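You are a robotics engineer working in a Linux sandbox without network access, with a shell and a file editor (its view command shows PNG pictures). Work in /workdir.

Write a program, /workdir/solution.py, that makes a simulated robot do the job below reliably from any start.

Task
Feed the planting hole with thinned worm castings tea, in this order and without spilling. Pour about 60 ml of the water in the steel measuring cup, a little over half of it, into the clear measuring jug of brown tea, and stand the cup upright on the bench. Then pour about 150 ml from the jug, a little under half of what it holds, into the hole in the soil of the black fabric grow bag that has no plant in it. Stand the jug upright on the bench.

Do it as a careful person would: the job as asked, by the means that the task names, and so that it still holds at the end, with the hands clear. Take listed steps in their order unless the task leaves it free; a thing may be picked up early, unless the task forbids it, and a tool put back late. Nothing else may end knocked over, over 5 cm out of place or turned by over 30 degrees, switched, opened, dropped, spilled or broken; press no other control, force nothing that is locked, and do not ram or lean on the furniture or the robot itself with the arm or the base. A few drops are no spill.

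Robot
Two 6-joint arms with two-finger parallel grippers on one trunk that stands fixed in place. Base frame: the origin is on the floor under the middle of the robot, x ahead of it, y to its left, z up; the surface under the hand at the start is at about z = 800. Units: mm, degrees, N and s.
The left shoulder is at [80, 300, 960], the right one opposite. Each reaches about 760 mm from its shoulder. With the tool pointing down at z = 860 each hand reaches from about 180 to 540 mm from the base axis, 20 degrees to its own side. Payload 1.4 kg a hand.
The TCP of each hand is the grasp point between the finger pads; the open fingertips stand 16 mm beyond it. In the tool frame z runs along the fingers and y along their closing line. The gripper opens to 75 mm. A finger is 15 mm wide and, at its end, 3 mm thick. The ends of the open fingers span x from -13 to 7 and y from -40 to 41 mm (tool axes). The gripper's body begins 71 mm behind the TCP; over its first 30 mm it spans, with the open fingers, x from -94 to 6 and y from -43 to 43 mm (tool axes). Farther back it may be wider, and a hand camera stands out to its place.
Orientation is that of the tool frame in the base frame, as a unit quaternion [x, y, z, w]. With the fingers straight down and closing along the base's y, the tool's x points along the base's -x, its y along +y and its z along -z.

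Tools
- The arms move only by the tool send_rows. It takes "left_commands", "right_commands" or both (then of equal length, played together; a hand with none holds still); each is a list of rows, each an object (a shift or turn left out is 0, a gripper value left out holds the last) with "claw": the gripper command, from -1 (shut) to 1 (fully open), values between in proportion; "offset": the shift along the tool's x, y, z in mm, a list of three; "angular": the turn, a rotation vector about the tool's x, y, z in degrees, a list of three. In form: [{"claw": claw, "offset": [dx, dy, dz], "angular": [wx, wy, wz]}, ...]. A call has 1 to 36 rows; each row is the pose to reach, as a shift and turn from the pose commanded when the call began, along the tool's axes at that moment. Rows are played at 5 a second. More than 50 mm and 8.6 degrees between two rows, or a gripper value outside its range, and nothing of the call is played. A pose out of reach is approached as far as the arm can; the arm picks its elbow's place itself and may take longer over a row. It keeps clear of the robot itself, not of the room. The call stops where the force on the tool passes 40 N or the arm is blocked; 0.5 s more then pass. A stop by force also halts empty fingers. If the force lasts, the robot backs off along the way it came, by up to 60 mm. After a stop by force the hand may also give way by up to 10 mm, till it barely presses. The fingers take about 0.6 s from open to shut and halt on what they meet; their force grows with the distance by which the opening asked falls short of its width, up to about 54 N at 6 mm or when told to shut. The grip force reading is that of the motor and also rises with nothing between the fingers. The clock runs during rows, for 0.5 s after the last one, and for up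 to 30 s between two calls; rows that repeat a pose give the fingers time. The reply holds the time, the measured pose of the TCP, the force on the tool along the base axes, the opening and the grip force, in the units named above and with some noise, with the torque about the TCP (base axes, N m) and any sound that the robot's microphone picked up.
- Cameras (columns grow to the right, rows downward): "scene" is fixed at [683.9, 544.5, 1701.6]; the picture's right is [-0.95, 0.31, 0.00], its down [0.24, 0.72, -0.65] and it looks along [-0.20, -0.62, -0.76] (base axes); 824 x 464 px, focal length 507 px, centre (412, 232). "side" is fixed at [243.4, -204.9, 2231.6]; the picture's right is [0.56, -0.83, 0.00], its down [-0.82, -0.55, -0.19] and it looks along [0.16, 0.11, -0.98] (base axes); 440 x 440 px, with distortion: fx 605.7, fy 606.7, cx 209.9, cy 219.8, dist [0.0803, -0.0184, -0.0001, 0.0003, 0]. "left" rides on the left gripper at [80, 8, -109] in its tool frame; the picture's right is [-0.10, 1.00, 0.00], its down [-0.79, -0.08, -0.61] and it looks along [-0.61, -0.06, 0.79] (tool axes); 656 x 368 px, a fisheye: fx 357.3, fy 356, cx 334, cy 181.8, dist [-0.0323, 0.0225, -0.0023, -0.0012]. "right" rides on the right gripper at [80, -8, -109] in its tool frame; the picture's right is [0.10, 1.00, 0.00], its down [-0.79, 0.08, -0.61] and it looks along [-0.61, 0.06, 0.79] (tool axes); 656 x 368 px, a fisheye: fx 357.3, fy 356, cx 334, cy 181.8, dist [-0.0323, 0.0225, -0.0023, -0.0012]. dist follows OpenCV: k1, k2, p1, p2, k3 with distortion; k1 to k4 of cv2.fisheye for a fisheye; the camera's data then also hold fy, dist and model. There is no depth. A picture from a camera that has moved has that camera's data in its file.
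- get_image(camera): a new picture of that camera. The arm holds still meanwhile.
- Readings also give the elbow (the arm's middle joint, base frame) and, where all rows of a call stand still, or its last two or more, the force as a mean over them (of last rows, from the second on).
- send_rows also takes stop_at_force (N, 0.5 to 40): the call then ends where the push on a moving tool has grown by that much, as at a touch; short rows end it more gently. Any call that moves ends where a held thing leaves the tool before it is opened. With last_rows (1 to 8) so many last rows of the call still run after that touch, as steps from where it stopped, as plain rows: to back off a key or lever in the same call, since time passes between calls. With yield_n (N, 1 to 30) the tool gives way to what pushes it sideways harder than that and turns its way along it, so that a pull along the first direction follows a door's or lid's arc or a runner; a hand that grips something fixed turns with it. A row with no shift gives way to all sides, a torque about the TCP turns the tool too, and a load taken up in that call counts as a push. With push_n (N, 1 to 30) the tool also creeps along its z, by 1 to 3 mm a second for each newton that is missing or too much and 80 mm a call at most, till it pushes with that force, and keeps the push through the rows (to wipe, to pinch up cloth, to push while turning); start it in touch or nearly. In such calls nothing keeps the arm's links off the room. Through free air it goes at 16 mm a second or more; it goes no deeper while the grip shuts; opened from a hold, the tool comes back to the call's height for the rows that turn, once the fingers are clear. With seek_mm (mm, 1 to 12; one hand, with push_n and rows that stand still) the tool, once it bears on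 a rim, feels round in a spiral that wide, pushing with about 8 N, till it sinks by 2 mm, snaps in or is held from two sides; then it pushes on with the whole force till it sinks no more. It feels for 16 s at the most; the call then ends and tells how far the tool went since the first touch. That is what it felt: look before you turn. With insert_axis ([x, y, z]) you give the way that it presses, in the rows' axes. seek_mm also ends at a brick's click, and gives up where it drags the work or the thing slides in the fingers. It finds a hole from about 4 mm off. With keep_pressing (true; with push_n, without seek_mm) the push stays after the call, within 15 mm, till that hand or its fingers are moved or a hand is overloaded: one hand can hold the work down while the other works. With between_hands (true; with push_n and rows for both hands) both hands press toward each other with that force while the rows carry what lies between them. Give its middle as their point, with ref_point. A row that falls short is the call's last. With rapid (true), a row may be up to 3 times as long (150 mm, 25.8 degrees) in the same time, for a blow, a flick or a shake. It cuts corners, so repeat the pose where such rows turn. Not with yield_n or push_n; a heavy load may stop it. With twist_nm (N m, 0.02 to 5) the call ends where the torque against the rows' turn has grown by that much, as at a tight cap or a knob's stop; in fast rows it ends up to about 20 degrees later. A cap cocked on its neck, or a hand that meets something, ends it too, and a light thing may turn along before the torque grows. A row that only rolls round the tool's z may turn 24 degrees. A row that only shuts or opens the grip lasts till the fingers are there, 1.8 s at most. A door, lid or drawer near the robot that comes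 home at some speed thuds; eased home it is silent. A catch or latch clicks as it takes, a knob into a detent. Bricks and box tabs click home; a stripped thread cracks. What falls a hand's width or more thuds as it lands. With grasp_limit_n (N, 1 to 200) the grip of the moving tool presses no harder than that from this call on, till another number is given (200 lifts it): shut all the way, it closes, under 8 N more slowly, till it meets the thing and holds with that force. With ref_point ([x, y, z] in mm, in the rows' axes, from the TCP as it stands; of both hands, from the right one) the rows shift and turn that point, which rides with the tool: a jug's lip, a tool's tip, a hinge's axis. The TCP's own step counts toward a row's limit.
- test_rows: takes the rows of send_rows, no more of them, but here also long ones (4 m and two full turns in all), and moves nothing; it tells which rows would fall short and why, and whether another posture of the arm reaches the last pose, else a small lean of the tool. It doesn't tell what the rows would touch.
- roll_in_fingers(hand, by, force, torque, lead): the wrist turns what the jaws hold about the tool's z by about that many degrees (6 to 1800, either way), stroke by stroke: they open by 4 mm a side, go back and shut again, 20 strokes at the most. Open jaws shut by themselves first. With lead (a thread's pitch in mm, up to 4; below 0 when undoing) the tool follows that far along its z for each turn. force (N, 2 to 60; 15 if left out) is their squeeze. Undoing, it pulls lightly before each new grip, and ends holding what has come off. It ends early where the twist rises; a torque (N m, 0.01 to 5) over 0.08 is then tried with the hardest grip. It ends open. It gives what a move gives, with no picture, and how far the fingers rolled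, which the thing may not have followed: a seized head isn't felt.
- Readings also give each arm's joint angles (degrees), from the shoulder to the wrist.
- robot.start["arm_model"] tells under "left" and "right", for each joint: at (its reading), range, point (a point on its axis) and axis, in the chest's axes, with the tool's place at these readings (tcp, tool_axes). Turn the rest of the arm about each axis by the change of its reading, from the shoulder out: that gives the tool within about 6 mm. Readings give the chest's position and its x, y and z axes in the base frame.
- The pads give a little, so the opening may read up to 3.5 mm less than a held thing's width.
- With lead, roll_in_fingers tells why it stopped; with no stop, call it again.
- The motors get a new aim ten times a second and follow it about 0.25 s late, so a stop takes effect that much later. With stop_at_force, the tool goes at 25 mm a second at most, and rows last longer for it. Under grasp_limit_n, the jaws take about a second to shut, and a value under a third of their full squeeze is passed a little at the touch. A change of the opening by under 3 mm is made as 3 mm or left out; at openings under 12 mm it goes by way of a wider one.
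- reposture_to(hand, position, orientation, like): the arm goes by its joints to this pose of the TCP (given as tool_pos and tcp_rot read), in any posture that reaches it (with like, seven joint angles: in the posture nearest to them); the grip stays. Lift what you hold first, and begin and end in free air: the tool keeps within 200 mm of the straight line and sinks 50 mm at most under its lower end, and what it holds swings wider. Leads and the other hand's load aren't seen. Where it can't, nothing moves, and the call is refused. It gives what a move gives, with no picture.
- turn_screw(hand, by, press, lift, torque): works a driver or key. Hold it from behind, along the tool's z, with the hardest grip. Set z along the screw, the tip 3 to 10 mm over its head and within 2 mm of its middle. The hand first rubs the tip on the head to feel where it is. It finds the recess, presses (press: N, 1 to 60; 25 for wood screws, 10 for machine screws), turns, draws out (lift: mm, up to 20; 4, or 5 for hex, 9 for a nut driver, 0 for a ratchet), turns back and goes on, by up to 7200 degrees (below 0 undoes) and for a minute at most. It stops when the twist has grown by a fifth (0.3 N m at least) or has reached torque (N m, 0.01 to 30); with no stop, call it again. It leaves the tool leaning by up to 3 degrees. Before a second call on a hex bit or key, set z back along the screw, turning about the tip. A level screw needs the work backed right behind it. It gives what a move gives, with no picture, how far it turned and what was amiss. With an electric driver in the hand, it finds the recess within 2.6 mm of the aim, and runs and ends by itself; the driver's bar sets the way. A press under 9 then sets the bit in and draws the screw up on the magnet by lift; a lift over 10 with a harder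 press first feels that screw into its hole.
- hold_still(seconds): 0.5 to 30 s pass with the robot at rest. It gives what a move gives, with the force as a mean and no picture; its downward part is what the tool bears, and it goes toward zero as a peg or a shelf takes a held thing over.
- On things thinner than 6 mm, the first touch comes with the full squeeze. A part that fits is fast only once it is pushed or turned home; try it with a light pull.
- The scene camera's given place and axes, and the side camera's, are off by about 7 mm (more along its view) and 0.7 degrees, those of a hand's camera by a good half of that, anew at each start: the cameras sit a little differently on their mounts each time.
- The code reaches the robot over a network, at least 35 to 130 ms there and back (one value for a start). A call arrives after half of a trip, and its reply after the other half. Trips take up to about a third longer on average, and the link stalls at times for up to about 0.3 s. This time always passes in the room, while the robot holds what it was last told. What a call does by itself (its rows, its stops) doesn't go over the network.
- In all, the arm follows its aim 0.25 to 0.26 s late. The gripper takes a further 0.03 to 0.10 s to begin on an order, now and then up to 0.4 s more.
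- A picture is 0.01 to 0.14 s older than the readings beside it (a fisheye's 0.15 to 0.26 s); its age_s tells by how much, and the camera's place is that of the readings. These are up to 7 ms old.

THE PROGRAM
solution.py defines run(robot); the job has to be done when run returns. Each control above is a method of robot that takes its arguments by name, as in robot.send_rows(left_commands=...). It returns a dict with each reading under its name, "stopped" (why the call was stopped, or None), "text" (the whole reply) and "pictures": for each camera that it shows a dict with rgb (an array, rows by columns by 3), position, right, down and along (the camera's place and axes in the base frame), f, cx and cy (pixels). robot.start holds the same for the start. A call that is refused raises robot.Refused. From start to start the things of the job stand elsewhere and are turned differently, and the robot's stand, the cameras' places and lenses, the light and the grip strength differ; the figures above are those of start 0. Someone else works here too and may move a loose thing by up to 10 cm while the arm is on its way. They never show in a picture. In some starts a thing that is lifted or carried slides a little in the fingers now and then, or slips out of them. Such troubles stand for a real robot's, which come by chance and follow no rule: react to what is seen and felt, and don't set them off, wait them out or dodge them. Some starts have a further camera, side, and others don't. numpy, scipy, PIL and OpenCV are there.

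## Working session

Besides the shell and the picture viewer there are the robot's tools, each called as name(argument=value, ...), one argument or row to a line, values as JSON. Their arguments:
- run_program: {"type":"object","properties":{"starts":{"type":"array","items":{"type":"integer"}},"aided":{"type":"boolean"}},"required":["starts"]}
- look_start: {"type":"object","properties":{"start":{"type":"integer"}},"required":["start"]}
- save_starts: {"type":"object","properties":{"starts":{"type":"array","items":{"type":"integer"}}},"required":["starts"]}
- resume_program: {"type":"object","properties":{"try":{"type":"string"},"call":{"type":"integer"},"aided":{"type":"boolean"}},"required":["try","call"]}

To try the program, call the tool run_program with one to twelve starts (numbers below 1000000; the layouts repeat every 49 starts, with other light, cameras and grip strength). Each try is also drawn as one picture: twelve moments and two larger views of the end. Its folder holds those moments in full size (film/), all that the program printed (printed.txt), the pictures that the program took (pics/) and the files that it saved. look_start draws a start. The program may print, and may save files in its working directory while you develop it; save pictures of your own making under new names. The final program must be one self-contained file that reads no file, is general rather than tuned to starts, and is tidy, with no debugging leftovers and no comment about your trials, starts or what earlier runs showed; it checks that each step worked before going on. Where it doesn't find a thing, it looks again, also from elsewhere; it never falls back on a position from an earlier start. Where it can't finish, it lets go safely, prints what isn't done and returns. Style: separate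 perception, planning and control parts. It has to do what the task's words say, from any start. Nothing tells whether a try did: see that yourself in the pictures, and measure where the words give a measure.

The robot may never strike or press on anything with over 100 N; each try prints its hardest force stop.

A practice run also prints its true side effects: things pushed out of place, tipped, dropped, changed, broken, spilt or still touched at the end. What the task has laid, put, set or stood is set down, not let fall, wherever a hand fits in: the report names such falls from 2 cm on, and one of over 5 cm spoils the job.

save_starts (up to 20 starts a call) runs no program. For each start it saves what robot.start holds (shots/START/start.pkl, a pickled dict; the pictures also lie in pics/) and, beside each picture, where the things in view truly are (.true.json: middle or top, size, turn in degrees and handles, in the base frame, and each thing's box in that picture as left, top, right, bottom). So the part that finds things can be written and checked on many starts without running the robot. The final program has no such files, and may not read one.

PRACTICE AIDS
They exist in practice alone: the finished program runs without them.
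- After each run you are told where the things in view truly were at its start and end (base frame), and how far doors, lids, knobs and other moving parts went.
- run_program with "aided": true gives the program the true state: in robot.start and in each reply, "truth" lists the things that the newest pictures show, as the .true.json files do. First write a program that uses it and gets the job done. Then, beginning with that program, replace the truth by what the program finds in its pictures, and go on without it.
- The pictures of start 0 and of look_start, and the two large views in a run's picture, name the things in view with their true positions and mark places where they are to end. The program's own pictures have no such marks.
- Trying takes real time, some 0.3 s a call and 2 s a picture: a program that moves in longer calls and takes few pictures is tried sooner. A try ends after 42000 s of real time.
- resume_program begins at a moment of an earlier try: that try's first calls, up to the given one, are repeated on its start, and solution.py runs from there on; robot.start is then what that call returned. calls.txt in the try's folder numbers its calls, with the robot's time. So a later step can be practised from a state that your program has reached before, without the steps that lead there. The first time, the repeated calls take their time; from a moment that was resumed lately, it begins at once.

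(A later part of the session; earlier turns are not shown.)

```bash
cd /workdir && cat src/c_shapes.py src/e_planning.py
```

```text
# ======================================================================================
# The things' shapes. A thing's frame is at the middle of its foot, z up, x along its handle.
# ======================================================================================

BENCH = 800.0
SOLID = -1e4  # inner radius of a ring that has no hole


@dataclass(frozen=True)
class Cone:
    """The part of a thing that shows dark against the bench; its radius at height z is radius + flare * z."""
    radius: float
    flare: float
    floor: float
    top: float
    top_spread: float
    roughness: float  # how far it is from that shape, as a share of its size
    shine: float = 0.0  # how much an edge counts that is brighter inside


@dataclass(frozen=True, eq=False)
class Shape:
    name: str
    height: float
    rim: float  # radius
    cone: Cone
    rings: tuple  # upright rings (x, inner radius, outer radius, top) that cover it


@dataclass(frozen=True, eq=False)
class Vessel(Shape):
    taper: float  # how far the wall leans out
    pinch_depth: float  # how far under the rim its wall is pinched
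    straddle: float  # the opening that the fingers come for it with
    skin: np.ndarray  # points on its outside
    weight: float  # N, when empty
    carry_tilt: float  # it can lean this far without losing a drop
    strokes: list  # straight edges of its handle and spout
    faintness: float  # how faint those may be in a picture
    bowl: tuple  # its inside: radius at height 0, flare, floor, and the lip's distance from the axis
    tilts: tuple  # that a pour may go through
    lag: float  # how much farther than that shape suggests it commonly has to be tipped


CUP = Vessel("cup", 52.0, 39.0, Cone(39, 0, 52, 52, 0.1, 0.002, shine=0.8),
             ((0, SOLID, 40, 52), (56, SOLID, 16, 52), (84, SOLID, 16, 52), (110, SOLID, 16, 52)),
             taper=2.0, pinch_depth=10.0, straddle=42.0, weight=0.7, carry_tilt=12.0, faintness=0.02,
             bowl=(36, 0.04, 2, 38), tilts=(12, 30, 50, 72), lag=2.0,
             strokes=[[(46, 8.5 * side, 51), (115, 11 * side, 51)] for side in (-1, 1)],
             skin=np.vstack([circle(37, 0, 10), circle(39, 52, 10), [(65, 0, 50), (95, 0, 50), (123, 0, 50)]]))
JUG = Vessel("jug", 144.5, 59.5, Cone(46.46, 0.08, 5.2, 46, 8, 0),
             ((0, 56, 61, 145), (0, SOLID, 58, 100), (-58, SOLID, 15, 145), (82, SOLID, 20, 142)),
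             taper=4.5, pinch_depth=18.0, straddle=32.0, weight=1.5, carry_tilt=42.0, faintness=0.008,
             bowl=(46.46, 0.08, 5.2, 72), tilts=(40, 55, 66, 76), lag=3.5,
             strokes=[[(x0, y0 * side, z0), (x1, y1 * side, z1)] for side in (-1, 1) for x0, y0, z0, x1, y1, z1 in (
                 (101, 11, 122, 100, 11, 75), (100, 11, 75, 98, 11, 30), (89, 11, 118, 88, 11, 30),
                 (60, 11, 141, 90, 11, 139), (-58, 16, 144, -71, 3, 144))],
             skin=np.vstack([circle(48, 0, 12), circle(54, 72, 12), circle(60, 145, 12),
                             [(-72, 0, 144), (98, 0, 28), (100, 0, 80), (101, 0, 135)]]))
BAG = Shape("bag", 236.0, 157.0, Cone(153, 0.03, 10, 230, 4, 0.03),
            ((0, 137, 177, 246), (0, 100, 170, 155), (0, SOLID, 170, 50)))

SPOUT = np.array([-72.0, 0.0, 144.0])
HANDLE_BAR = 93.5  # how far the upright bar of the jug's handle is from its axis
WATER_WEIGHT = 0.00981  # N per ml


def tea_radius(z):
    return JUG.cone.radius + JUG.cone.flare * z


def tea_volume(level):
    return np.pi * (tea_radius(level) ** 3 - tea_radius(JUG.cone.floor) ** 3) / (3 * JUG.cone.flare) / 1000


def tea_level(volume):
    levels = np.arange(JUG.height)
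    return float(np.interp(volume, tea_volume(levels), levels))


def printed_scale():
    """Points of the red lines and figures on the jug's wall."""
    heights = (37.2, 52.4, 67.3, 81.5, 95.5, 108.8, 122.0)
    points = [(azimuth, z) for k, z in enumerate(heights)
              for azimuth in np.arange(-112, -101.5 if k % 2 else -93.8, 0.5)]
    for z, figure in zip(heights[::2], ("250", "500", "750", "1000")):
        page = cv2.putText(np.zeros((20, 50), np.uint8), figure, (2, 15), cv2.FONT_HERSHEY_SIMPLEX, 0.4, 1)
        down, along = ((pixels - pixels.min()) / np.ptp(pixels) for pixels in np.nonzero(page))
        width, height = (13.2, 5.4) if len(figure) == 3 else (14.2, 4.4)
        points += zip(-90.7 + width * along, z + height * (0.5 - down))
    azimuth, z = np.transpose(points)
    return polar(tea_radius(z) + 2, azimuth, z)


SCALE = printed_scale()


def pouring_tilt(shape, volume):
    """The tilt at which a vessel has room for just so much behind its lip."""
    radius, flare, floor, lip = shape.bowl
    tilts = np.arange(89.0, 10.0, -0.5)
    z = np.arange(floor + 0.25, shape.height, 0.5)
    shore = lip - (shape.height - z) / np.tan(np.radians(tilts))[:, None]
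    half_arc = np.arccos(np.clip(shore / (radius + flare * z), -1, 1))
    kept = ((radius + flare * z) ** 2 * (half_arc - np.sin(2 * half_arc) / 2)).sum(1) * 0.5 / 1000
    return float(np.interp(volume, kept, tilts))


# ======================================================================================
# Planning
# ======================================================================================

WANTED_GAP, LEAST_GAP = 50.0, 22.0
STANDOFF = 70.0  # how far back along its fingers a hand begins to come for a vessel
BACKED = shift(0, 0, -STANDOFF)
LIFT = shift(0, 0, 60)
FURNITURE = np.array([(0, 0, SOLID, 1e5, BENCH),  # the bench, the beam under the arms, the pole on it
                      (-9850, 0, SOLID, 10000, 848), (-60, 0, SOLID, 40, 3000)])


@dataclass
class Held:
    """A vessel in a hand."""
    shape: Vessel
    grip: np.ndarray  # the tool's pose in the vessel's frame
    origin: np.ndarray  # the pose that it was taken from

    def pose(self, tool):
        return tool @ inverse(self.grip)


class Room:
    """What an arm must keep clear of: upright rings (x, y, inner, outer, top) and balls."""

    def __init__(self, rings=FURNITURE, centres=np.zeros((0, 3)), radii=np.zeros(0)):
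        self.rings, self.centres, self.radii = rings, centres, radii

    def with_rings(self, rings):
        return Room(np.vstack([self.rings, rings]), self.centres, self.radii)

    def with_thing(self, shape, pose):
        return self.with_rings([(*place(pose, [(x, 0, 0)])[0, :2], inner, outer, BENCH + top)
                                for x, inner, outer, top in shape.rings])

    def with_balls(self, centres, radii):
        radii = np.broadcast_to(radii, centres.shape[:-1]).ravel()
        return Room(self.rings, np.vstack([self.centres, centres.reshape(-1, 3)]), np.r_[self.radii, radii])

    def gaps(self, centres, radii=0.0):
        """Each ball's distance from the nearest obstacle, below zero inside one."""
        x, y, inner, outer, top = self.rings.T
        out = np.hypot(centres[..., :1] - x, centres[..., 1:2] - y)
        aside, above = np.maximum(inner - out, out - outer), centres[..., 2:] - top
        inside = np.minimum(np.maximum(aside, above), 0)
        gaps = (np.hypot(np.maximum(aside, 0), np.maximum(above, 0)) + inside).min(-1)
        if len(self.radii):
            squares = (centres ** 2).sum(-1)[..., None] + (self.centres ** 2).sum(-1) - 2 * centres @ self.centres.T
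            gaps = np.minimum(gaps, (np.sqrt(np.abs(squares)) - self.radii).min(-1))
        return gaps - radii

    def sight(self, eyes, targets):
        """For each eye, the share of the targets that no obstacle hides."""
        parts = np.linspace(0.1, 0.85, 12)[:, None, None]
        lines = eyes[:, None, None] + parts * (targets - eyes[:, None, None])
        return np.clip(self.gaps(lines).min(1) / 12, 0, 1).mean(-1)


def body(arm, q, held=None, opening=None):
    """The balls that cover an arm and what it holds."""
    if held is None:
        return arm.balls(q, opening)
    centres, radii = arm.balls(q, 0.0)
    skin = place(held.pose(arm.tool(q)), held.shape.skin)
    return np.concatenate([centres, skin], -2), np.r_[radii, np.zeros(len(held.shape.skin))]


def ease(arm, tools, room, opening=None):
    """How much room (mm) the arm has at these tool poses, from obstacles, joint limits and full stretch."""
    q, leeway = arm.solve(tools)
    reach = (UPPER_ARM + FOREARM) * (1 - np.cos(np.radians(q[..., 2] + arm.bias[2] - ELBOW_BEND) / 2))
    score = np.minimum(2.5 * leeway, 1.5 * reach)
    reached = score > 0
    for part in np.array_split(np.flatnonzero(reached), 1 + reached.sum() // 1000):
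        gaps = room.gaps(*arm.balls(q.reshape(-1, 6)[part], opening)).min(-1)
        score.flat[part] = np.minimum(score.flat[part], gaps)
    return score


def relax(arm, path, room, held, tilt_limit):
    """Push a path away from obstacles and limits while keeping it short; its ends stay."""
    def strain(q):
        parts = [np.maximum(WANTED_GAP - room.gaps(*body(arm, q, held)), 0), 8 * np.maximum(8 - arm.leeway(q), 0)]
        if held is not None:
            upright = held.pose(arm.tool(q))
            parts += [40 * upright[..., :2, 2], 15 * np.maximum(tilt_of(upright) - tilt_limit, 0)[..., None]]
        return np.concatenate(parts, -1)

    count = len(path)
    first, second = np.diff(np.eye(count), axis=0), np.diff(np.eye(count), 2, axis=0)
    tension = np.kron(8 * first.T @ first + 20 * second.T @ second, np.diag([1, 1, 1, 0.4, 0.4, 0.2]))
    probes = np.vstack([np.zeros(6), 0.05 * np.eye(6)])[:, None]

    def cost(way):
        return (strain(way[1:-1]) ** 2).sum() + way.ravel() @ tension @ way.ravel()

    damping, present = 3.0, cost(path)
    for _ in range(40):
        strains = strain(path[1:-1] + probes)
        slopes = (strains[1:] - strains[0]) / 0.05
        stiffness = tension[6:-6, 6:-6] + damping * np.eye(6 * count - 12)
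        for k, block in enumerate(np.einsum("ikr,jkr->kij", slopes, slopes)):
            stiffness[6 * k:6 * k + 6, 6 * k:6 * k + 6] += block
        pull = (tension @ path.ravel())[6:-6] + np.einsum("ikr,kr->ki", slopes, strains[0]).ravel()
        trial = path.copy()
        trial[1:-1] -= np.linalg.solve(stiffness, pull).reshape(-1, 6)
        gain = present - cost(trial)
        if gain > 0:
            path, present, damping = trial, present - gain, damping / 2
            if gain < 0.003 * present:
                break
        else:
            damping = 6 * damping + 1
    return path


def plan_path(arm, start, goal, room, held=None):
    """Joint angles on a free way from start to goal, or None."""
    ends = np.array([start, goal])
    least = np.minimum(LEAST_GAP, room.gaps(*body(arm, ends, held)).min(0) - 4)
    tilt_limit = 180 if held is None else max(tilt_of(held.pose(arm.tool(ends))).max(), held.shape.carry_tilt - 4)
    middle = ends.mean(0)
    detours = [middle, middle + [0, -20, -10, 10, 0, 0], np.r_[middle[0], -15, 65, 60, 0, middle[5]],
               middle + [25, -15, 0, 0, 0, 0], middle + [-25, -15, 0, 0, 0, 0], np.r_[middle[0], -45, 110, 60, 0, 0]]
    for via in detours:
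        path = relax(arm, resample([start, via, goal], [0, 0.5, 1], np.linspace(0, 1, 24)), room, held, tilt_limit)
        fine = resample(path, np.arange(24), np.linspace(0, 23, 139))
        clear = (room.gaps(*body(arm, fine, held)) >= least).all()
        level = held is None or tilt_of(held.pose(arm.tool(fine))).max() < tilt_limit + 4
        if clear and level and arm.leeway(fine).min() > min(2, arm.leeway(ends).min() - 1):
            return path
    return None


def straight_path(arm, tools):
    q, leeway = arm.solve(np.array(tools))
    if leeway.min() < -1:
        raise Trouble(f"the {arm.side} arm cannot reach along a straight move")
    return q


def rim_pinches(shape, azimuths):
    """Grips with one finger inside the wall and one outside, the hand leaning along the rim."""
    azimuth, flip, lean = grid(np.outer((-1, 1), azimuths).ravel(), (0, 180), (15, 25, 35, 45, 55))
    radius = shape.rim - 2 - shape.pinch_depth * np.tan(np.radians(shape.taper))
    middle = (shape.pinch_depth * np.tan(np.radians(lean)) - 16 * np.sin(np.radians(lean))) / 2  # of the pinched wall
    grips = (turn("z", azimuth) @ shift(radius, 0, shape.height - shape.pinch_depth) @ turn("y", shape.taper)
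             @ turn("z", 90 + flip) @ turn("x", 180) @ shift(-middle, 0, 0) @ turn("y", -lean))
    vessel = Room(FURNITURE[:1]).with_thing(shape, shift(0, 0, BENCH))
    return grips[vessel.gaps(place(shift(0, 0, BENCH) @ grips, HAND_BALLS[:, :3]), HAND_BALLS[:, 3]).min(-1) > 10]


def handle_grips():
    """Grips on the flat faces of the jug's handle, one finger through it, below its top and clear of the bench."""
    flip, lean = grid((0, 180), (55, 60, 66))
    return (shift(HANDLE_BAR, 0, 56 + 1.3 * (lean - 60)) @ turn("y", 1.5) @ turn("z", 90 + flip) @ turn("x", 180)
            @ turn("y", -lean) @ shift(0, 0, -3))


def insecurity(pinches):
    """What is taken off the ease of rim pinches: the farther one leans, the more readily the curved wall slides."""
    return (180 - tilt_of(pinches)) ** 2 / 120


CUP_GRIPS = rim_pinches(CUP, (50, 70, 90, 110, 130, 150, 170))
JUG_PINCHES = rim_pinches(JUG, (45, 60, 75, 90, 110, 130))  # clear of the handle and the spout
HANDLE_GRIPS = handle_grips()
AMPLE = 50.0  # more ease than this gains nothing


def comfort(ease):
    """What an ease is worth in a choice: little counts steeply."""
    return ease - 4 * np.maximum(15 - ease, 0)


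def taking_ease(arm, tools, shape, room):
    """Ease of coming to these tool poses and lifting; the hand may come nearer to the bench than to other things."""
    room = Room(room.rings - np.outer(room.rings[:, 4] == BENCH, (0, 0, 0, 0, 25)), room.centres, room.radii)
    score = ease(arm, tools, room, shape.straddle).clip(max=AMPLE)
    for poses in (LIFT @ tools, tools @ BACKED):
        live = score > 0
        score[live] = np.minimum(score[live], ease(arm, poses[live], room, shape.straddle))
    return score


@dataclass
class Pour:
    """A way of tipping a vessel about a point of its lip, which stays over a spot; or a stack of such ways."""
    lip: np.ndarray  # in the vessel's frame
    spot: np.ndarray  # x, y and the height that the vessel stays above
    heading: np.ndarray  # the way that the liquid runs
    dip: float = 0.0  # it begins this much higher, and comes down as it tips

    def pose(self, tilt):
        depth = self.lip[..., 2] * np.cos(np.radians(tilt)) + np.interp(tilt, (12, 32), (self.dip, 0))
        return (shift(self.spot[..., 0], self.spot[..., 1], self.spot[..., 2] + depth) @ turn("z", self.heading)
                @ turn("y", tilt) @ turn("z", -bearing(self.lip)) @ shift(*np.moveaxis(-self.lip, -1, 0)))

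    def __getitem__(self, k):
        return Pour(self.lip[k], self.spot[k], self.heading[k], self.dip)


def pour_ease(arm, pours, grips, shape, room):
    """Ease of each pour with its grip, at the worst of its tilts."""
    poses = np.array([pours.pose(tilt) for tilt in shape.tilts])
    score = np.minimum(2.5 * arm.solve(poses @ grips)[1].min(0), AMPLE)
< truncated lines 316-319 >
...gaps(place(pose[live], shape.skin)).min(-1) + 25])
    return score


def cup_pours(arm, grips, jug, room):
    """Ways of pouring from the cup into the jug: each one's grip (by number), the pours and their worth."""
    number, aside, heading = grid(np.arange(len(grips)), np.linspace(90, 270, 9), np.arange(0, 360, 20))
    azimuth = bearing(grips[number, :3, 3]) + aside
    keep = np.abs(wrap(azimuth)) >= 85  # the handle stays up
    number, azimuth, heading = number[keep], azimuth[keep], heading[keep]
    pours = Pour(polar(CUP.rim, azimuth, CUP.height), jug[:3, 3] + polar(22, heading, JUG.height - 4), heading, 32.0)
    return number, pours, pour_ease(arm, pours, grips[number], CUP, room)


def jug_pours(arm, grips, bag, room):
    """Ways of pouring from the jug into the hole, as for the cup. Low and central is best."""
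    number, heading, nearer, height = grid(np.arange(len(grips)), np.arange(0, 360, 15), (0, 30), (205, 235, 265))
    spot = bag[:3, 3] + polar(nearer, bearing(arm.base - bag[:3, 3]), height) - polar(15, heading, 0)
    pours = Pour(np.tile(SPOUT, (len(number), 1)), spot, heading)
    return number, pours, pour_ease(arm, pours, grips[number], JUG, room) - nearer / 5 - (height - 205) / 12


def best_per_grip(number, worth, count):
    best = np.full(count, -np.inf)
    np.maximum.at(best, number, worth)
    return best


def stands(shape, room, bare, front):
    """Poses in which a vessel can stand: on bare bench, no nearer than `front`, and clear of all else."""
    x, y, yaw = grid(np.arange(front, 650, 30), np.arange(-480, 120, 30), np.arange(0, 360, 20))
    poses = shift(x, y, BENCH) @ turn("z", yaw)
    poses = poses[bare(place(poses[::18], np.vstack([circle(r, 0, 10) for r in (20, 45, shape.rim + 25)]))).mean(-1)
                  .repeat(18) > 0.95]
    upper = Room(room.rings[1:], room.centres, room.radii)
    clear = np.concatenate([upper.gaps(place(part, shape.skin)).min(-1) for part in np.array_split(poses, 8)])
    return poses[clear > 40]


def bring(arm, jug, spots, merit, room):
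    """The best of the spots, given their merits, for an arm to bring the jug to: its ease, the pose and the grip."""
    burden = apart(spots, jug) / 40 + angle_between(spots, jug) / 20
    hopeful = np.argsort(burden - merit)[:400]
    grips = np.vstack([HANDLE_GRIPS, JUG_PINCHES])
    risk = np.r_[np.zeros(len(HANDLE_GRIPS)), 15 + insecurity(JUG_PINCHES)]
    lifting = taking_ease(arm, jug @ grips, JUG, room)
    grips, risk, lifting = grips[lifting > 0], risk[lifting > 0], lifting[lifting > 0]
    if not len(grips) or not len(spots):
        return -np.inf, None, None
    giving = np.minimum(taking_ease(arm, spots[hopeful, None] @ grips, JUG, room), lifting)
    least = np.minimum(giving, merit[hopeful, None])
    spot, grip = np.unravel_index((comfort(least) + giving / 10 - burden[hopeful, None] - risk).argmax(), least.shape)
    return least[spot, grip], spots[hopeful[spot]], grips[grip]


@dataclass
class Views:
    """Postures of an arm, and the poses of its hand's camera in them."""
    camera: Camera
    q: np.ndarray
    poses: np.ndarray

    @classmethod
    def sample(cls, camera, count=200000):
        low, high = np.array([-85, -60, 25, -60, -60, -105]), np.array([85, 70, 155, 80, 60, 105])
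        q = np.random.default_rng(0).uniform(low, high, (count, 6))
        poses = camera.arm.tool(q) @ camera.seat()
        return cls(camera, q, poses)[(poses[:, 2, 3] > BENCH + 130) & (poses[:, 2, 2] < -0.15)]

    def __getitem__(self, keep):
        return Views(self.camera, self.q[keep], self.poses[keep])

    def __len__(self):
        return len(self.q)

    @property
    def eyes(self):
        return self.poses[:, :3, 3]

    def framing(self, targets, distance=(0, 1e4), elevation=(0, 90)):
        """Which views show each target, from within this range of distances and elevations."""
        rays = self.eyes[:, None] - targets
        far = length(rays)
        up = np.degrees(np.arcsin(rays[..., 2] / far))
        return ((far > distance[0]) & (far < distance[1]) & (up > elevation[0]) & (up < elevation[1])
                & self.camera.shows(place(inverse(self.poses), targets)))

    def roomy(self, room, most=1500):
        """Those that keep the arm well clear, and by how much."""
        views = self[:most]
        gaps = room.gaps(*self.camera.arm.balls(views.q, FULL_OPENING)).min(-1)
        return views[gaps > 35], gaps[gaps > 35].clip(max=70)

    def onto(self, targets, view, room, screens):
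        """Those that take in all the targets, rated by the room for the arm and by how little the screens hide."""
        views = self[self.framing(targets.mean(0)[None], *view)[:, 0]]
        views = Views(self.camera, views.q, self.camera.arm.tool(views.q) @ self.camera.seat())
        views, gaps = views[views.framing(targets).all(-1)].roomy(room)
        return views, gaps + 400 * screens.sight(views.eyes, targets[::2])


def backdrop(eyes, targets, room, bare):
    """For each eye, the share of the targets that it sees against bare bench."""
    rays = targets - eyes[:, None]
    behind = targets + rays * ((BENCH - targets[:, 2]) / rays[..., 2])[..., None]
    lines = targets + np.linspace(0, 1, 8)[:, None, None, None] * (behind - targets)
    return ((room.gaps(lines).min(0) > 0) & bare(behind)).mean(-1)


# Ranges of distance and elevation to look from.
STEEP_VIEW, WIDE_VIEW, LEVEL_VIEW = ((250, 450), (50, 85)), ((250, 560), (36, 85)), ((290, 520), (24, 45))


class Planner:
    """Chooses views, grips, stands and pours from what is known of the scene and of the arms."""

    def __init__(self, scene, left, right):
        self.scene, self.left, self.right = scene, left, right

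    def other(self, arm):
        return self.left if arm is self.right else self.right

    def holder(self, shape):
        return next((arm for arm in (self.left, self.right) if arm.held and arm.held.shape is shape), None)

    def standing(self, *shapes):
        return [shape for shape in shapes if shape in self.scene.things and not self.holder(shape)]

    def pose(self, shape):
        arm = self.holder(shape)
        return arm.held.pose(arm.tool(arm.q)) if arm else self.scene.things[shape].pose()

    def room(self, arm=None, without=()):
        """The obstacles for an arm; with no arm, those apart from the arms."""
        room, things = Room(), self.scene.things
        for shape in (BAG, CUP, JUG):
            if shape not in things:  # it might be anywhere
                room = room.with_rings([(0, 0, SOLID, 1e5, BENCH + shape.height + 1)])
            elif self.standing(shape) and shape not in without:
                room = room.with_thing(shape, self.pose(shape))
        if things:  # what stands behind the things is not known
            back = max(thing.position[0] for thing in things.values())
            room = room.with_rings([(1e4 + back + 150, 0, SOLID, 1e4, BENCH + 160),
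                                    (1e4 + back + 260, 0, SOLID, 1e4, 3000)])
        if arm is not None:
            other = self.other(arm)
            room = room.with_balls(*body(other, other.q, other.held))
        return room

    def landmarks(self, shape):
        """Points of a vessel that a look at it should take in."""
        if shape is CUP:
            handle = [(105, 0, CUP.height)] if self.scene.orient(CUP) > 0.3 else circle(80, CUP.height, 6)
            return place(self.pose(CUP), np.vstack([circle(48, CUP.height, 6), handle]))
        return place(self.pose(JUG), np.vstack([circle(58, 5, 4), circle(62, 65, 8)]))

    def views_of(self, shape, views, ranges, postures=()):
        """Views of a vessel and their merits, given the postures that the other arm is about to take."""
        arm, targets = views.camera.arm, self.landmarks(shape)
        other = self.other(arm)
        q = np.vstack([other.q, *postures])
        views, merit = views.onto(targets, ranges, self.room(arm).with_balls(*body(other, q, other.held)),
                                  self.room(without=[shape]).with_balls(*other.balls(q)))
        if shape is JUG and len(views):
            dark = Room(FURNITURE[1:]).with_balls(*other.balls(q[-1]))
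            for screen in self.standing(BAG, CUP):
                dark = dark.with_thing(screen, self.pose(screen))
            merit += 200 * backdrop(views.eyes, targets, dark, self.scene.bare)
        return views, merit

    def free_stands(self, shape, room):
        """The bench is known to reach as far forward as the things have stood."""
        cups = [s.thing.position[0] + shape.rim for s in self.scene.sightings if s.thing.shape is CUP]
        return stands(shape, room, self.scene.bare, min([self.pose(BAG)[0, 3] - BAG.rim + 10] + cups))

    def stand(self, arm, room=None):
        """Where an arm can stand what it holds, clear of the room and near where it was taken from."""
        held = arm.held
        poses = self.free_stands(held.shape, room or self.room(arm))
        if not len(poses):
            return held.origin
        score = (comfort(taking_ease(arm, poses @ held.grip, held.shape, self.room(arm)))
                 - length(poses[:, :3, 3] - held.origin[:3, 3]) / 10 - angle_between(poses, held.origin) / 8)
        return poses[score.argmax()]

    def cup_grip(self, jug):
        """The right hand's best grip to take the cup and pour into the jug at this pose: its score, and the grip."""
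        arm, room = self.right, self.room(without=[CUP, JUG]).with_thing(JUG, jug)
        taking = taking_ease(arm, self.pose(CUP) @ CUP_GRIPS, CUP, room)
        grips, taking = CUP_GRIPS[taking > 0], taking[taking > 0]
        if not len(grips):
            return -np.inf, None
        number, _, worth = cup_pours(arm, grips, jug, room)
        score = np.minimum(taking, best_per_grip(number, worth, len(grips)))
        roll = arm.solve(self.pose(CUP) @ grips)[0][:, 5]
        best = np.argmax(comfort(score) - insecurity(grips) - np.abs(roll) / 15)
        return score[best], grips[best]

    def jug_for_cup(self):
        """If the jug stands badly for pouring into it, a better pose and the right hand's grip to bring it there."""
        jug, room = self.pose(JUG), self.room(without=[JUG])
        here = self.cup_grip(jug)[0]
        if here > 15:
            return None
        spots = self.free_stands(JUG, room)
        spots = spots[(angle_between(spots, jug) <= 10) & (length(spots[:, :2, 3] - self.right.base[:2]) < 570)]
        spots = spots[np.argsort(apart(spots, jug))[:40:4]]
        merit = np.array([self.cup_grip(spot)[0] for spot in spots])
        there, pose, grip = bring(self.right, jug, spots, merit, room)
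        return (pose, grip) if there > here else None

    def cup_stand(self):
        """Where to stand the held cup, out of the way of the work with the jug."""
        pose, left_grip, right_grip = self.jug_route()
        way = blend(self.pose(JUG), pose, 5)
        room = self.room(self.right).with_balls(place(way, JUG.skin[::2]), 10.0)
        room = room.with_balls(*self.left.balls(self.left.solve(pose @ left_grip)[0], JUG.straddle))
        if right_grip is not None:
            room = room.with_balls(*self.right.balls(self.right.solve(way[::2] @ right_grip)[0], JUG.straddle))
        return self.stand(self.right, room)

    def jug_route(self, direct=False):
        """The pose at which the left hand is to take the jug, its grip, and the right hand's if that must bring it."""
        def taking(poses):
            return taking_ease(self.left, poses @ HANDLE_GRIPS, JUG, room)

        room, pose, bringing = self.room(without=[JUG]), self.pose(JUG), None
        here = taking(pose).max()
        if here < (5 if direct else 20):
            spots = self.free_stands(JUG, room)
            spots = spots[length(spots[:, :2, 3] - self.left.base[:2]) < 700]
            there, *brought = bring(self.right, pose, spots, taking(spots[:, None]).max(1), room)
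            if there > here:
                pose, bringing = brought
        if taking(pose).max() < 0:
            raise Trouble("the jug is out of reach")
        return pose, HANDLE_GRIPS[taking(pose).argmax()], bringing

    def pour(self, arm):
        """The best way of pouring from what an arm holds to whose start there is a free path."""
        held, room = arm.held, self.room()
        ways, target = (cup_pours, JUG) if held.shape is CUP else (jug_pours, BAG)
        _, pours, worth = ways(arm, held.grip[None], self.pose(target), room)
        starts = arm.solve(pours.pose(held.shape.tilts[0]) @ held.grip)[0]
        for best in np.argsort(length(starts - arm.q) / 20 - worth)[:8]:
            if worth[best] > 0 and plan_path(arm, arm.q, starts[best], room, held) is not None:
                return pours[best]
        raise Trouble(f"no way to pour from the {held.shape.name}")


CUP_FILL = 110.0  # about; the tilts are corrected by what the jug's level shows


@dataclass
class Dosing:
    """The progress of pouring an amount in a few goes, each of which is measured by the level in the jug."""
    shape: Vessel
    wanted: float
    tolerance: float
    caution: float  # the first go with a new grip aims this much short
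    start: float = None  # what the jug held before the first go
    done: float = 0.0
    zero: float = None  # the reading that stands for nothing poured
    lag: float = None  # how much farther than its shape suggests the vessel has to be tipped in this grip
    reached: float = None  # the tilt of a go that is not measured yet

    @property
    def sign(self):
        return -1 if self.shape is JUG else 1

    @property
    def finished(self):
        return self.done > self.wanted - self.tolerance

    @property
    def content(self):
        return (self.start if self.shape is JUG else CUP_FILL) - self.done

    def in_jug(self, more=0.0):
        """What the jug holds once so much more has been poured."""
        return self.start + self.sign * (self.done + more)

    def next_go(self):
        """The tilts at which the flow should begin and end, and the volume that should run."""
        first = self.lag is None
        amount = np.clip(self.wanted - self.done - first * self.caution, 0, self.wanted - self.caution)
        lag = self.shape.lag if first else self.lag
        return (pouring_tilt(self.shape, self.content) + lag, pouring_tilt(self.shape, self.content - amount) + lag,
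                amount)

    def record(self, reading):
        """Take in the volume read in the jug before the first go with a grip, or after a go."""
        if self.reached is None:
            self.zero = reading - self.sign * self.done
        else:
            self.done = self.sign * (reading - self.zero)
            self.lag, self.reached = self.reached - pouring_tilt(self.shape, self.content), None

    def recount(self, volume):
        """Take in what the jug is found to hold when it stands."""
        self.done, self.reached = self.sign * (volume - self.start), None
```

```bash
cd /workdir && cat src/d_perception.py
```

```text
# ======================================================================================
# Perception. Outlines of the things are fitted to edges in the pictures. All the sightings
# together tell where the things are and how the arms' joints and the cameras are off.
# ======================================================================================

class Unknown:
    """Some numbers to be estimated, with a first guess and its spread."""

    def __init__(self, guess, spread):
        self.guess = np.array(guess, float)
        self.spread = np.broadcast_to(np.array(spread, float), self.guess.shape)
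        self.value = self.guess.copy()


def adjust(sightings, unknowns, rounds=3):
    """Fit the unknowns to the sightings by robust least squares."""
    unknowns = list(dict.fromkeys(unknowns))
    ends = np.cumsum([len(u.value) for u in unknowns])
    columns = {u: np.arange(end - len(u.value), end) for u, end in zip(unknowns, ends)}
    blocks = []
    for sighting in sightings:
        mine = [u for u in sighting.unknowns() if u in columns]
        misfit, slopes = sighting.misfit(), []
        for unknown in mine:
            for k in range(len(unknown.value)):
                unknown.value[k] += 0.01
                slopes.append((sighting.misfit() - misfit) / 0.01)
                unknown.value[k] -= 0.01
        if mine:
            blocks.append((sighting, np.concatenate([columns[u] for u in mine]), np.array(slopes)))
    firmness = np.concatenate([u.spread for u in unknowns]) ** -2.0
    for done in range(rounds):
        normal = np.diag(firmness)
        pull = firmness * np.concatenate([u.value - u.guess for u in unknowns])
        for sighting, index, slopes in blocks:
            misfit = sighting.misfit()
            scale = max(sighting.noise, 1.5 * np.median(np.abs(misfit)))
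            weighted = slopes / (1 + (misfit / scale) ** 2) / sighting.noise ** 2 / EDGES_PER_CLUE
            normal[np.ix_(index, index)] += weighted @ slopes.T
            pull[index] += weighted @ misfit
        step = np.linalg.solve(normal, pull)
        for unknown in unknowns:
            unknown.value -= step[columns[unknown]]


EDGES_PER_CLUE = 6  # neighbouring edge points err alike, so this many count as one


def sample(image, pixels):
    return ndimage.map_coordinates(image, [pixels[..., 1], pixels[..., 0]], order=1, mode="nearest")


class Camera:
    """A camera's lens and its seat, in the room or on an arm's tool."""

    def __init__(self, name, data, arm=None):
        self.name, self.arm = name, arm
        self.size = np.array(data["rgb"].shape[1::-1])
        self.focal = np.array([data["f"], data.get("fy", data["f"])])
        self.centre = np.array([data["cx"], data["cy"]])
        self.dist = np.array(data.get("dist", np.zeros(5)), float)
        self.fisheye = data.get("model") == "fisheye"
        u, _, v = np.linalg.svd(np.stack([data["right"], data["down"], data["along"]], 1))
        self.given = pose_of(u @ v, data["position"])
        self.error = Unknown(np.zeros(6), (2.5, 2.5, 4, 0.3, 0.3, 0.3) if arm else (5, 5, 9, 0.5, 0.5, 0.5))
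        self.bias = None
        self.open_view = np.ones(self.size[::-1], np.uint8)
        if arm:
            self.given = inverse(arm.tool(arm.q, bias=0)) @ self.given
            self.bias = Unknown(np.zeros(6), (1.3, 1.8, 1.8, 2.8, 1.8, 1.8))
            arm.bias = self.bias.value
            centres, radii = arm.balls(np.zeros(6), FULL_OPENING)
            self.open_view = self.unhidden(place(inverse(arm.tool(np.zeros(6)) @ self.given), centres), radii)

    def seat(self):
        return self.given @ nudge(self.error.value)

    def project(self, points):
        """Pixels of points in the camera's frame; those far out of view land outside the picture."""
        k, off_axis = self.dist, length(points[..., :2]) + 1e-9
        angle = np.arctan2(off_axis, points[..., 2])
        if self.fisheye:
            t = np.minimum(angle, 1.3) ** 2
            radius = angle * (1 + t * (k[0] + t * (k[1] + t * (k[2] + t * k[3]))))
        else:
            t = np.tan(np.minimum(angle, 0.8)) ** 2
            radius = np.tan(np.minimum(angle, 1.4)) * (1 + t * (k[0] + t * (k[1] + t * k[4])))
        return points[..., :2] * (radius / off_axis)[..., None] * self.focal + self.centre

    def unhidden(self, centres, radii):
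        """Mask of the pixels that balls in the camera's frame leave free."""
        mask = np.ones(self.size[::-1], np.uint8)
        for centre, radius in zip(centres, radii + 2):
            if length(centre) > 1.2 * radius and centre[2] > radius:
                facing = turn("z", bearing(centre)) @ turn("y", np.degrees(np.arccos(centre[2] / length(centre))))
                rim = place(facing, circle(radius, np.sqrt(centre @ centre - radius ** 2), 16))
                cv2.fillConvexPoly(mask, cv2.convexHull(self.project(rim).astype(np.int32)), 0)
        return mask

    def covers(self, pixels, mask=None, border=4):
        inside = ((pixels > border) & (pixels < self.size - 1 - border)).all(-1)
        if mask is None:
            return inside
        at = np.clip(pixels.round().astype(int), 0, self.size - 1)
        return inside & (mask[at[..., 1], at[..., 0]] > 0)

    def shows(self, points):
        return self.covers(self.project(points), self.open_view, border=20)


class Picture:
    """A picture, the joint angles that it was taken at, and the parts of it that the arms leave free."""

    def __init__(self, camera, rgb, centres, radii):
        self.camera, self.q = camera, camera.arm and camera.arm.q
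        self.wobble = Unknown(np.zeros(6), (0.15, 0.15, 0.15, 0.3, 0.4, 0.9)) if camera.arm else None  # backlash
        self.free = camera.unhidden(place(inverse(self.pose()), centres), radii)
        rgb = cv2.GaussianBlur(rgb.astype(np.float32), (0, 0), 0.7)
        bright = rgb[..., 1] >= np.percentile(rgb[..., 1], 90)
        self.rgb = rgb / np.median(rgb[bright], 0)  # the bench comes out about white
        self.shade = self.rgb[..., 1].copy()

    def pose(self):
        camera = self.camera
        if camera.arm is None:
            return camera.seat()
        return camera.arm.tool(self.q + self.wobble.value) @ camera.seat()

    def project(self, points):
        return self.camera.project(place(inverse(self.pose()), points))

    def covers(self, pixels):
        return self.camera.covers(pixels, self.free)

    def unknowns(self):
        return [u for u in (self.camera.error, self.camera.bias, self.wobble) if u is not None]

    def slopes(self, blur, faint):
        """The brightness gradient, scaled to length one at edges that are well over `faint`."""
        down, right = np.gradient(np.log(cv2.GaussianBlur(self.shade, (0, 0), blur) + 0.15))
        norm = np.sqrt(down ** 2 + right ** 2 + faint ** 2)
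        return right / norm, down / norm

    @cached_property
    def red_strokes(self):
        red, green, blue = np.moveaxis(np.log(self.rgb + 0.1), -1, 0)
        return cv2.morphologyEx(red - 1.5 * green + 0.5 * blue, cv2.MORPH_TOPHAT, np.ones((9, 9)))

    def ink(self, blur, faint):
        """How much more red print there is at each pixel than around it."""
        ink = self.red_strokes ** 2 / (self.red_strokes ** 2 + faint ** 2)
        return cv2.GaussianBlur(ink, (0, 0), blur) - cv2.GaussianBlur(ink, (0, 0), 3 * blur + 3)

    def print_at(self, points, faint):
        """How clearly (about 0 to 2) red print stands out at points, and which of them show."""
        ink, pixels = self.ink(1, faint), self.project(points)
        visible = self.camera.covers(pixels)
        return sample(ink / np.sqrt(cv2.GaussianBlur(ink ** 2, (0, 0), 6) + 0.02 ** 2), pixels) * visible, visible

    def across(self, points, ahead):
        """Pixels of points on curves, and the unit normals to the right of the way towards `ahead`."""
        pixels, onward = self.project(points), self.project(ahead)
        along = onward - pixels
        return pixels, along[..., ::-1] * [-1, 1] / (length(along)[..., None] + 1e-9)

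    def alignment(self, points, ahead, blur, faint):
        """How well (up to 1) lines in the picture run through points towards `ahead`, and which points show."""
        pixels, normals = self.across(points, ahead)
        right, down = self.slopes(0.6, faint)
        cos2, sin2 = (sample(cv2.GaussianBlur(part, (0, 0), blur), pixels)
                      for part in (right ** 2 - down ** 2, 2 * right * down))
        visible = self.covers(pixels)
        x, y = np.moveaxis(normals, -1, 0)
        return (cos2 * (x ** 2 - y ** 2) + sin2 * 2 * x * y) * visible, visible


YAWS = np.arange(-180, 180, 2.0)
# How free a thing's x, y, z and its two leans are in a fit.
STANDING, LIFTED = (300, 300, 0.3, 0.05, 0.05), (30, 30, 30, 0.3, 0.3)
PUT, UNMOVED = (6, 6, 0.3, 0.05, 0.05), (0.02, 0.02, 0.02, 0.01, 0.01)
ROUGHLY_SEEN, WELL_SEEN = (60, 60, 30, 3, 3), (30, 30, 4, 0.7, 0.7)


class Thing:
    """Where a thing is believed to be: its foot's position and its lean, the top of its cone, and its yaw."""

    def __init__(self, shape, position, freedom=STANDING, top=None):
        self.shape = shape
        self.stand = Unknown([*position, 0, 0][:5], freedom)
        self.top = top or Unknown([shape.cone.top], shape.cone.top_spread)
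        self.yaw, self.yaw_hint = 0.0, np.zeros(len(YAWS))

    @property
    def position(self):
        return self.stand.value[:3].copy()

    def pose(self):
        return shift(*self.position) @ turn("z", self.yaw)

    def surface(self, azimuth, fraction):
        cone = self.shape.cone
        pose, top = nudge(np.r_[self.stand.value, 0]), self.top.value[0]
        if self.shape is JUG:  # the tea stays level
            top = top - polar(tea_radius(top), azimuth, 0) @ pose[2, :3]
        z = cone.floor + fraction * (top - cone.floor)
        return place(pose, polar(cone.radius + cone.flare * z, azimuth, z))

    def outline(self, picture, count, offset=np.zeros(3)):
        """Points of the cone's outline: azimuths, fractions of the height, pixels, outward normals, visibility."""
        cone = self.shape.cone
        eye = picture.pose()[:3, 3] - self.position - offset
        reach = (cone.radius + cone.flare * eye[..., 2:]) / length(eye[..., :2])[..., None]
        near = np.degrees(np.arccos(np.clip(reach, -1, 1)))  # half the arc of the foot that shows
        around = np.linspace(-180, 180, count, endpoint=False) + 0 * near
        rungs = np.linspace(0.2, 0.8, count // 12 if cone.top > cone.floor else 0)
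        sides = np.repeat([-1, 1], len(rungs)) * near
        azimuth = bearing(eye)[..., None] + np.concatenate([around, sides], -1)
        fraction = np.concatenate([np.abs(around) >= near, np.tile(rungs, 2) + 0 * near], -1)
        real = np.concatenate([np.isfinite(around), np.abs(sides) > 20], -1)
        pixels, normals = picture.across(self.surface(azimuth, fraction) + offset[..., None, :],
                                         self.surface(azimuth + 0.5, fraction) + offset[..., None, :])
        return azimuth, fraction, pixels, normals, real & picture.covers(pixels)


class Sighting:
    """The edges found along a thing's outline in a picture, within `reach` pixels of where it should be."""

    def __init__(self, picture, thing, reach):
        self.picture, self.thing = picture, thing
        azimuth, fraction, pixels, normals, visible = thing.outline(picture, 72)
        steps = np.arange(-reach - 1, reach + 1.01, 0.5)
        rise = np.gradient(sample(picture.shade, pixels[:, None] + steps[:, None] * normals[:, None]), 0.5, axis=1)
        rise = np.maximum(rise, -thing.shape.cone.shine ** 3 * rise)
        before, here, after = rise[:, :-2], rise[:, 1:-1], rise[:, 2:]
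        peaks = np.where((here >= before) & (here > after), here * np.exp(-0.5 * (steps[1:-1] / reach) ** 2), 0)
        pick = np.arange(len(pixels)), peaks.argmax(1)
        before, here, after = before[pick], here[pick], after[pick]
        offset = steps[1:-1][pick[1]] + 0.25 * np.clip((before - after) / (before - 2 * here + after - 1e-9), -2, 2)
        found = visible & (peaks[pick] > 0.012)
        self.azimuth, self.fraction, self.normals = azimuth[found], fraction[found], normals[found]
        self.edges = (pixels + offset[:, None] * normals)[found]
        self.visible = visible.mean()
        self.size = np.sqrt(cv2.contourArea(cv2.convexHull(pixels.astype(np.float32))) / np.pi)  # radius in pixels
        self.noise = 0.3 + thing.shape.cone.roughness * self.size
        self.count = max(visible.sum(), 1)

    def unknowns(self):
        return self.picture.unknowns() + [self.thing.stand, self.thing.top]

    def misfit(self):
        pixels = self.picture.project(self.thing.surface(self.azimuth, self.fraction))
        return ((pixels - self.edges) * self.normals).sum(-1)

    @cached_property
    def yaw_votes(self):
        return yaw_match(self.picture, self.thing)

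    def agreement(self):
        """The share of the visible outline that lies on an edge."""
        return (np.abs(self.misfit()) < 2.5 * self.noise).sum() / self.count


def likeness(picture, shape, pixels):
    """How well (0 to 1) the colours inside outlines suit a thing: dark bag, red-brown tea, shiny grey cup."""
    middle = pixels.mean(-2, keepdims=True)
    inside = np.concatenate([middle + part * (pixels[..., k::3, :] - middle)
                             for k, part in enumerate((0.3, 0.6, 0.85))], -2)
    red, green, blue = (sample(picture.rgb[..., k], inside) for k in range(3))
    redness, yellowness = (red - green) / (red + green + 0.1), (green - blue) / (green + blue + 0.15)
    if shape is BAG:
        return np.interp(np.percentile(red, 80, axis=-1), (0.35, 0.55), (1, 0))
    if shape is JUG:
        return (np.interp(redness.mean(-1), (0.02, 0.06), (0, 1)) * np.interp(yellowness.mean(-1), (0.05, 0.12), (1, 0))
                * np.interp(np.percentile(green, 85, axis=-1), (0.55, 0.8), (1, 0)))
    return (np.interp(np.abs(redness).mean(-1), (0.04, 0.07), (1, 0))
            * np.interp(np.abs(yellowness).mean(-1), (0.05, 0.09), (1, 0))
            * np.interp(green.std(-1), (0.04, 0.1), (0, 1)) * np.interp(green.mean(-1), (0.2, 0.3), (0, 1)))


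def edge_match(picture, shape, pixels, normals, visible, blur):
    """How well (0 to 1) outlines run along edges that are darker inside."""
    right, down = picture.slopes(blur, 0.015)
    rising = (sample(right, pixels) * normals[..., 0] + sample(down, pixels) * normals[..., 1]) * visible
    return (np.maximum(rising, -shape.cone.shine * rising) ** 3).sum(-1) / np.maximum(visible.sum(-1), 0.7 * visible.shape[-1])


def stroke_points(shape):
    """Points along the edges of a vessel's handle and spout, and points just ahead of them."""
    strokes = np.array(shape.strokes, float)
    part = np.linspace(0.05, 0.95, 8)[:, None, None]
    return [(strokes[:, 0] + (part + step) * (strokes[:, 1] - strokes[:, 0])).reshape(-1, 3) for step in (0, 0.02)]


def yaw_match(picture, thing):
    """For each of YAWS, how well a vessel's handle, and the jug's spout and scale, show where they would be."""
    poses = nudge(np.r_[thing.stand.value, 0]) @ turn("z", YAWS)
    points, ahead = stroke_points(thing.shape)
    match = picture.alignment(place(poses, points), place(poses, ahead), 1.0, thing.shape.faintness)[0].mean(-1)
    if thing.shape is CUP:
        return match
    marks = place(poses, SCALE[::2])
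    rays, normals = picture.pose()[:3, 3] - marks, (marks - thing.position) * [1, 1, 0]
    facing = np.abs((rays * normals).sum(-1)) / length(rays) / length(normals)
    return np.maximum(match + (picture.print_at(marks, 0.03)[0] * np.sqrt(facing)).mean(-1), 0) ** 2


def refine(match, pose, pivot, spread):
    """The pose near this one that matches best, by ever narrower random trials on an ever sharper picture.
    It shifts and turns in the frame `pivot`, and spins about its own axis, by about `spread`."""
    rng, best, scatter = np.random.default_rng(0), np.zeros((1, 7)), np.eye(7)
    for count, blur in zip((6000, 3000, 2000, 1000, 1000, 600, 600, 400, 400, 400), (6, 5, 4, 3, 3, 2, 2, 1, 1, 1)):
        trials = best[rng.integers(len(best), size=count)] + rng.multivariate_normal(np.zeros(7), scatter, count)
        moves = trials * spread
        poses = pivot @ nudge(moves[:, :6]) @ inverse(pivot) @ pose @ turn("z", moves[:, 6])
        score = match(poses, blur)
        order = np.argsort(0.0015 * blur * (trials ** 2).sum(-1) - score / max(score.max(), 1e-6))[:30]
        best, scatter = trials[order], 0.4 * np.cov(trials[order].T)
    return poses[order[0]]


def fit_cup(picture, pose, pivot, spread):
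    """Fit the cup, near a camera, by its rim, foot, sides and handle. Gives how well they show, and the pose."""
    eye = place(inverse(pose), picture.pose()[None, :3, 3])[0]
    near = np.degrees(np.arccos(min(CUP.rim / length(eye[:2]), 1)))
    around, front = np.arange(0, 360, 10), bearing(eye) + np.linspace(-near, near, 16)
    sides, z = grid(bearing(eye) + np.array([-near, near]), np.linspace(0.15, 0.8, 10) * CUP.height)
    foot, flare = CUP.bowl[:2]
    points, ahead = (np.vstack([polar(CUP.rim, around + step, CUP.height - 1), polar(foot, front + step, 0),
                                polar(foot + flare * (z + step), sides, z + step), handle])
                     for step, handle in enumerate(stroke_points(CUP)))

    def match(poses, blur):
        aligned, visible = picture.alignment(place(poses, points), place(poses, ahead), blur, CUP.faintness)
        return aligned.sum(-1) / np.maximum(visible.sum(-1), np.median(visible.sum(-1)).clip(20))

    pose = refine(match, pose, pivot, spread)
    return match(pose, 1), pose


def fit_jug(picture, pose, pivot, spread):
    """Fit the jug, near a camera, by its printed scale. Gives how well that shows, and the pose."""
    def match(poses, blur):
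        pixels = picture.project(place(poses, SCALE[::blur]))
        visible = picture.camera.covers(pixels, border=0)
        return (sample(picture.ink(blur, 0.12), pixels) * visible).sum(-1) / np.sqrt(visible.sum(-1) + 1)

    pose = refine(match, pose, pivot, spread)
    clarity, visible = picture.print_at(place(pose, SCALE), 0.12)
    return clarity.sum() / max(visible.sum(), len(SCALE) / 4), pose


def seen_grip(picture, shape, tool, grip):
    """The tool's pose in a held vessel's frame, as the hand's own picture shows it; None if it does not."""
    fit, least = (fit_cup, 0.55) if shape is CUP else (fit_jug, 1.0)
    if shape is JUG and abs(bearing(grip[:3, 3])) > 60:  # the scale is edge on, or under a finger
        return None
    by_handle = length(grip[:2, 3]) > shape.rim  # its flat faces can only slide along the pads
    spread = (8, 3, 8, 0.2, 5, 0.2, 3) if by_handle else (8, 3, 8, 3, 6, 3, 7)
    clarity, pose = fit(picture, tool @ inverse(grip), tool, spread)
    return inverse(pose) @ tool if clarity > least else None


def scan(picture, shape, low, high, top=None):
    """The likeliest positions of a thing in a box of space."""
    step = shape.cone.radius / 8
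    spots = np.stack(grid(*(np.arange(a, b + 1, size) for a, b, size in zip(low, high, (step, step, 30)))), -1)
    spots = spots[picture.camera.covers(picture.project(spots + [0, 0, shape.cone.top / 2]))]
    if not len(spots):
        return []
    scale = picture.camera.focal[0] / np.median(length(spots - picture.pose()[:3, 3]))
    _, _, pixels, normals, visible = Thing(shape, np.zeros(3), top=top).outline(picture, 24, spots)
    score = edge_match(picture, shape, pixels, normals, visible, np.clip(0.4 * step * scale, 1, 4))
    hopeful = np.argsort(-score)[:2500]
    score, pixels, spots = score[hopeful] * likeness(picture, shape, pixels[hopeful]), pixels[hopeful], spots[hopeful]
    found = []
    while len(found) < 5 and score.max() > 0.3:
        best = score.argmax()
        found.append(spots[best])
        score[length(pixels.mean(-2) - pixels[best].mean(-2)) < 0.2 * shape.cone.radius * scale] = 0
    return found


def trace(picture, shape, position, freedom, top=None):
    """Fit a thing's outline, from about `position`, to this picture alone. Gives its merit and the sighting."""
    probe = Thing(shape, position, freedom, None if top is None else Unknown(top.value, shape.cone.top_spread))
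    size = Sighting(picture, probe, 2).size
    for part in (0.1, 0.06, 0.04, 0.03):
        sighting = Sighting(picture, probe, max(part * size, 1.5) + size * shape.cone.roughness)
        if len(sighting.edges) < 30:
            return 0.0, sighting
        adjust([sighting], [probe.stand, probe.top], 4)
    _, _, pixels, normals, visible = probe.outline(picture, 72)
    merit = (edge_match(picture, shape, pixels, normals, visible, 0.6 + size * shape.cone.roughness) * sighting.agreement()
             * likeness(picture, shape, pixels))
    if shape is CUP:
        merit *= np.interp(yaw_match(picture, probe).max(), (0.1, 0.5), (0.6, 1))
    return merit, sighting


WORK_LOW, WORK_HIGH = np.array([200, -600, BENCH]), np.array([800, 500, BENCH])
GOOD_MERIT, SURE_YAW = 0.42, 0.6
MOVED = 12.0  # a thing that shows farther than this from where it was has been moved


class Scene:
    """What is known of the things, and all the sightings that it rests on."""

    def __init__(self):
        self.things = {}
        self.sightings = []
        self.pictures = []

    def sightings_of(self, shape):
        return [s for s in self.sightings if s.thing.stand is self.things[shape].stand]

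    def search(self, picture, shape, near=None, within=130, freedom=None):
        """The best sighting of a thing in a picture, anywhere on the bench or near a position; or None."""
        camera = picture.camera
        rough = camera.arm is not None and len({s.picture for s in self.sightings if s.picture.camera is camera}) < 2
        low, high = (WORK_LOW, WORK_HIGH) if near is None else (near - [within, within, 0], near + [within, within, 0])
        depth = np.array([0, 0, 30 if rough else 0])
        top = self.things[shape].top if shape in self.things else None
        starts = scan(picture, shape, low - 3 * depth[::-1] - depth, high + 3 * depth[::-1] + depth, top)
        starts += [] if near is None else [near]
        traced = [trace(picture, shape, start, freedom or (ROUGHLY_SEEN if rough else WELL_SEEN), top) for start in starts]
        merit, sighting = max(traced, key=lambda pair: pair[0], default=(0, None))
        return sighting if merit > GOOD_MERIT else None

    def _unknowns(self):
        return list(dict.fromkeys(u for s in self.sightings for u in s.unknowns()))

    def _strain(self):
        return sum((((u.value - u.guess) / u.spread) ** 2).sum() for u in self._unknowns())

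    def _admit(self, sighting, thing):
        """Add a sighting of a thing, unless it contradicts the others."""
        before = self._strain()
        sighting.thing = thing
        self.sightings.append(sighting)
        saved = [(u, u.value.copy()) for u in self._unknowns()]
        for _ in range(2):
            adjust(self.sightings, self._unknowns())
        if self._strain() < before + 50 and sighting.agreement() > 0.5:
            return True
        self.sightings.pop()
        for unknown, value in saved:
            unknown.value[:] = value
        return False

    def look_for(self, picture, shape):
        """Update a thing from a picture; tells whether it showed. One that has moved starts a new record."""
        known = self.things.get(shape)
        sighting = known and self.search(picture, shape, known.position) or self.search(picture, shape)
        if sighting is None:
            return False
        x, y, _ = sighting.thing.position
        if known and self._admit(sighting, known):
            return True
        thing = Thing(shape, (x, y, BENCH), top=known and known.top)
        if not self._admit(sighting, thing):
            return False
        thing.yaw = known.yaw if known else 0.0
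        self.things[shape] = thing
        return True

    def orient(self, shape):
        """Find a vessel's yaw from its sightings; tells by how much it beats any other."""
        thing = self.things[shape]
        votes = sum((s.yaw_votes for s in self.sightings_of(shape)), thing.yaw_hint)
        votes = ndimage.gaussian_filter1d(votes, 1.0, mode="wrap")
        thing.yaw = YAWS[votes.argmax()]
        return votes.max() - votes[np.abs(wrap(YAWS - thing.yaw)) > 24].max()

    def put(self, shape, pose, gently):
        """Note that a vessel has left a hand at this pose."""
        thing = Thing(shape, (*pose[:2, 3], BENCH), PUT if gently else STANDING, self.things[shape].top)
        thing.yaw = bearing(pose[:3, 0])
        thing.yaw_hint = gently * 0.4 * np.exp(-0.5 * (wrap(YAWS - thing.yaw) / 12) ** 2)
        self.things[shape] = thing

    @property
    def tea(self):
        return tea_volume(self.things[JUG].top.value[0])

    def refill(self, volume, spread=1):
        """Note that the jug now holds this much, with this doubt (mm) about its level."""
        self.things[JUG] = copy(self.things[JUG])
        self.things[JUG].top = Unknown([tea_level(volume)], spread)

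    def bare(self, points):
        """Which points at the bench's height have shown as bare bench, or have had a vessel on them."""
        points = points * [1, 1, 0] + [0, 0, BENCH]
        bare = np.zeros(points.shape[:-1], bool)
        for picture in self.pictures:
            pixels = picture.project(points)
            colour = np.stack([sample(picture.rgb[..., k], pixels) for k in range(3)], -1)
            bare |= picture.covers(pixels) & (colour.min(-1) > 0.6) & (np.ptp(colour, axis=-1) < 0.15)
        for thing in {s.thing for s in self.sightings if s.thing.shape is not BAG}:
            bare |= length(points - thing.position) < thing.shape.rim + 15
        return bare

    def gauge(self, picture, stand, least, most, freedom):
        """The jug's tea, fitted from about this stand and between these volumes; None unless it shows well."""
        traced = []
        for level in np.arange(tea_level(least), tea_level(most) + 4, 4):
            top = Unknown([level], JUG.cone.top_spread)
            starts = [stand] + ([] if freedom is UNMOVED else scan(picture, JUG, stand - [40, 40, 0], stand + [40, 40, 0], top)[:1])
            traced += [trace(picture, JUG, start, freedom, top) for start in starts]
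        merit, sighting = max(traced, key=lambda pair: pair[0])
        return sighting.thing if merit > 0.55 and sighting.visible > 0.88 else None
```

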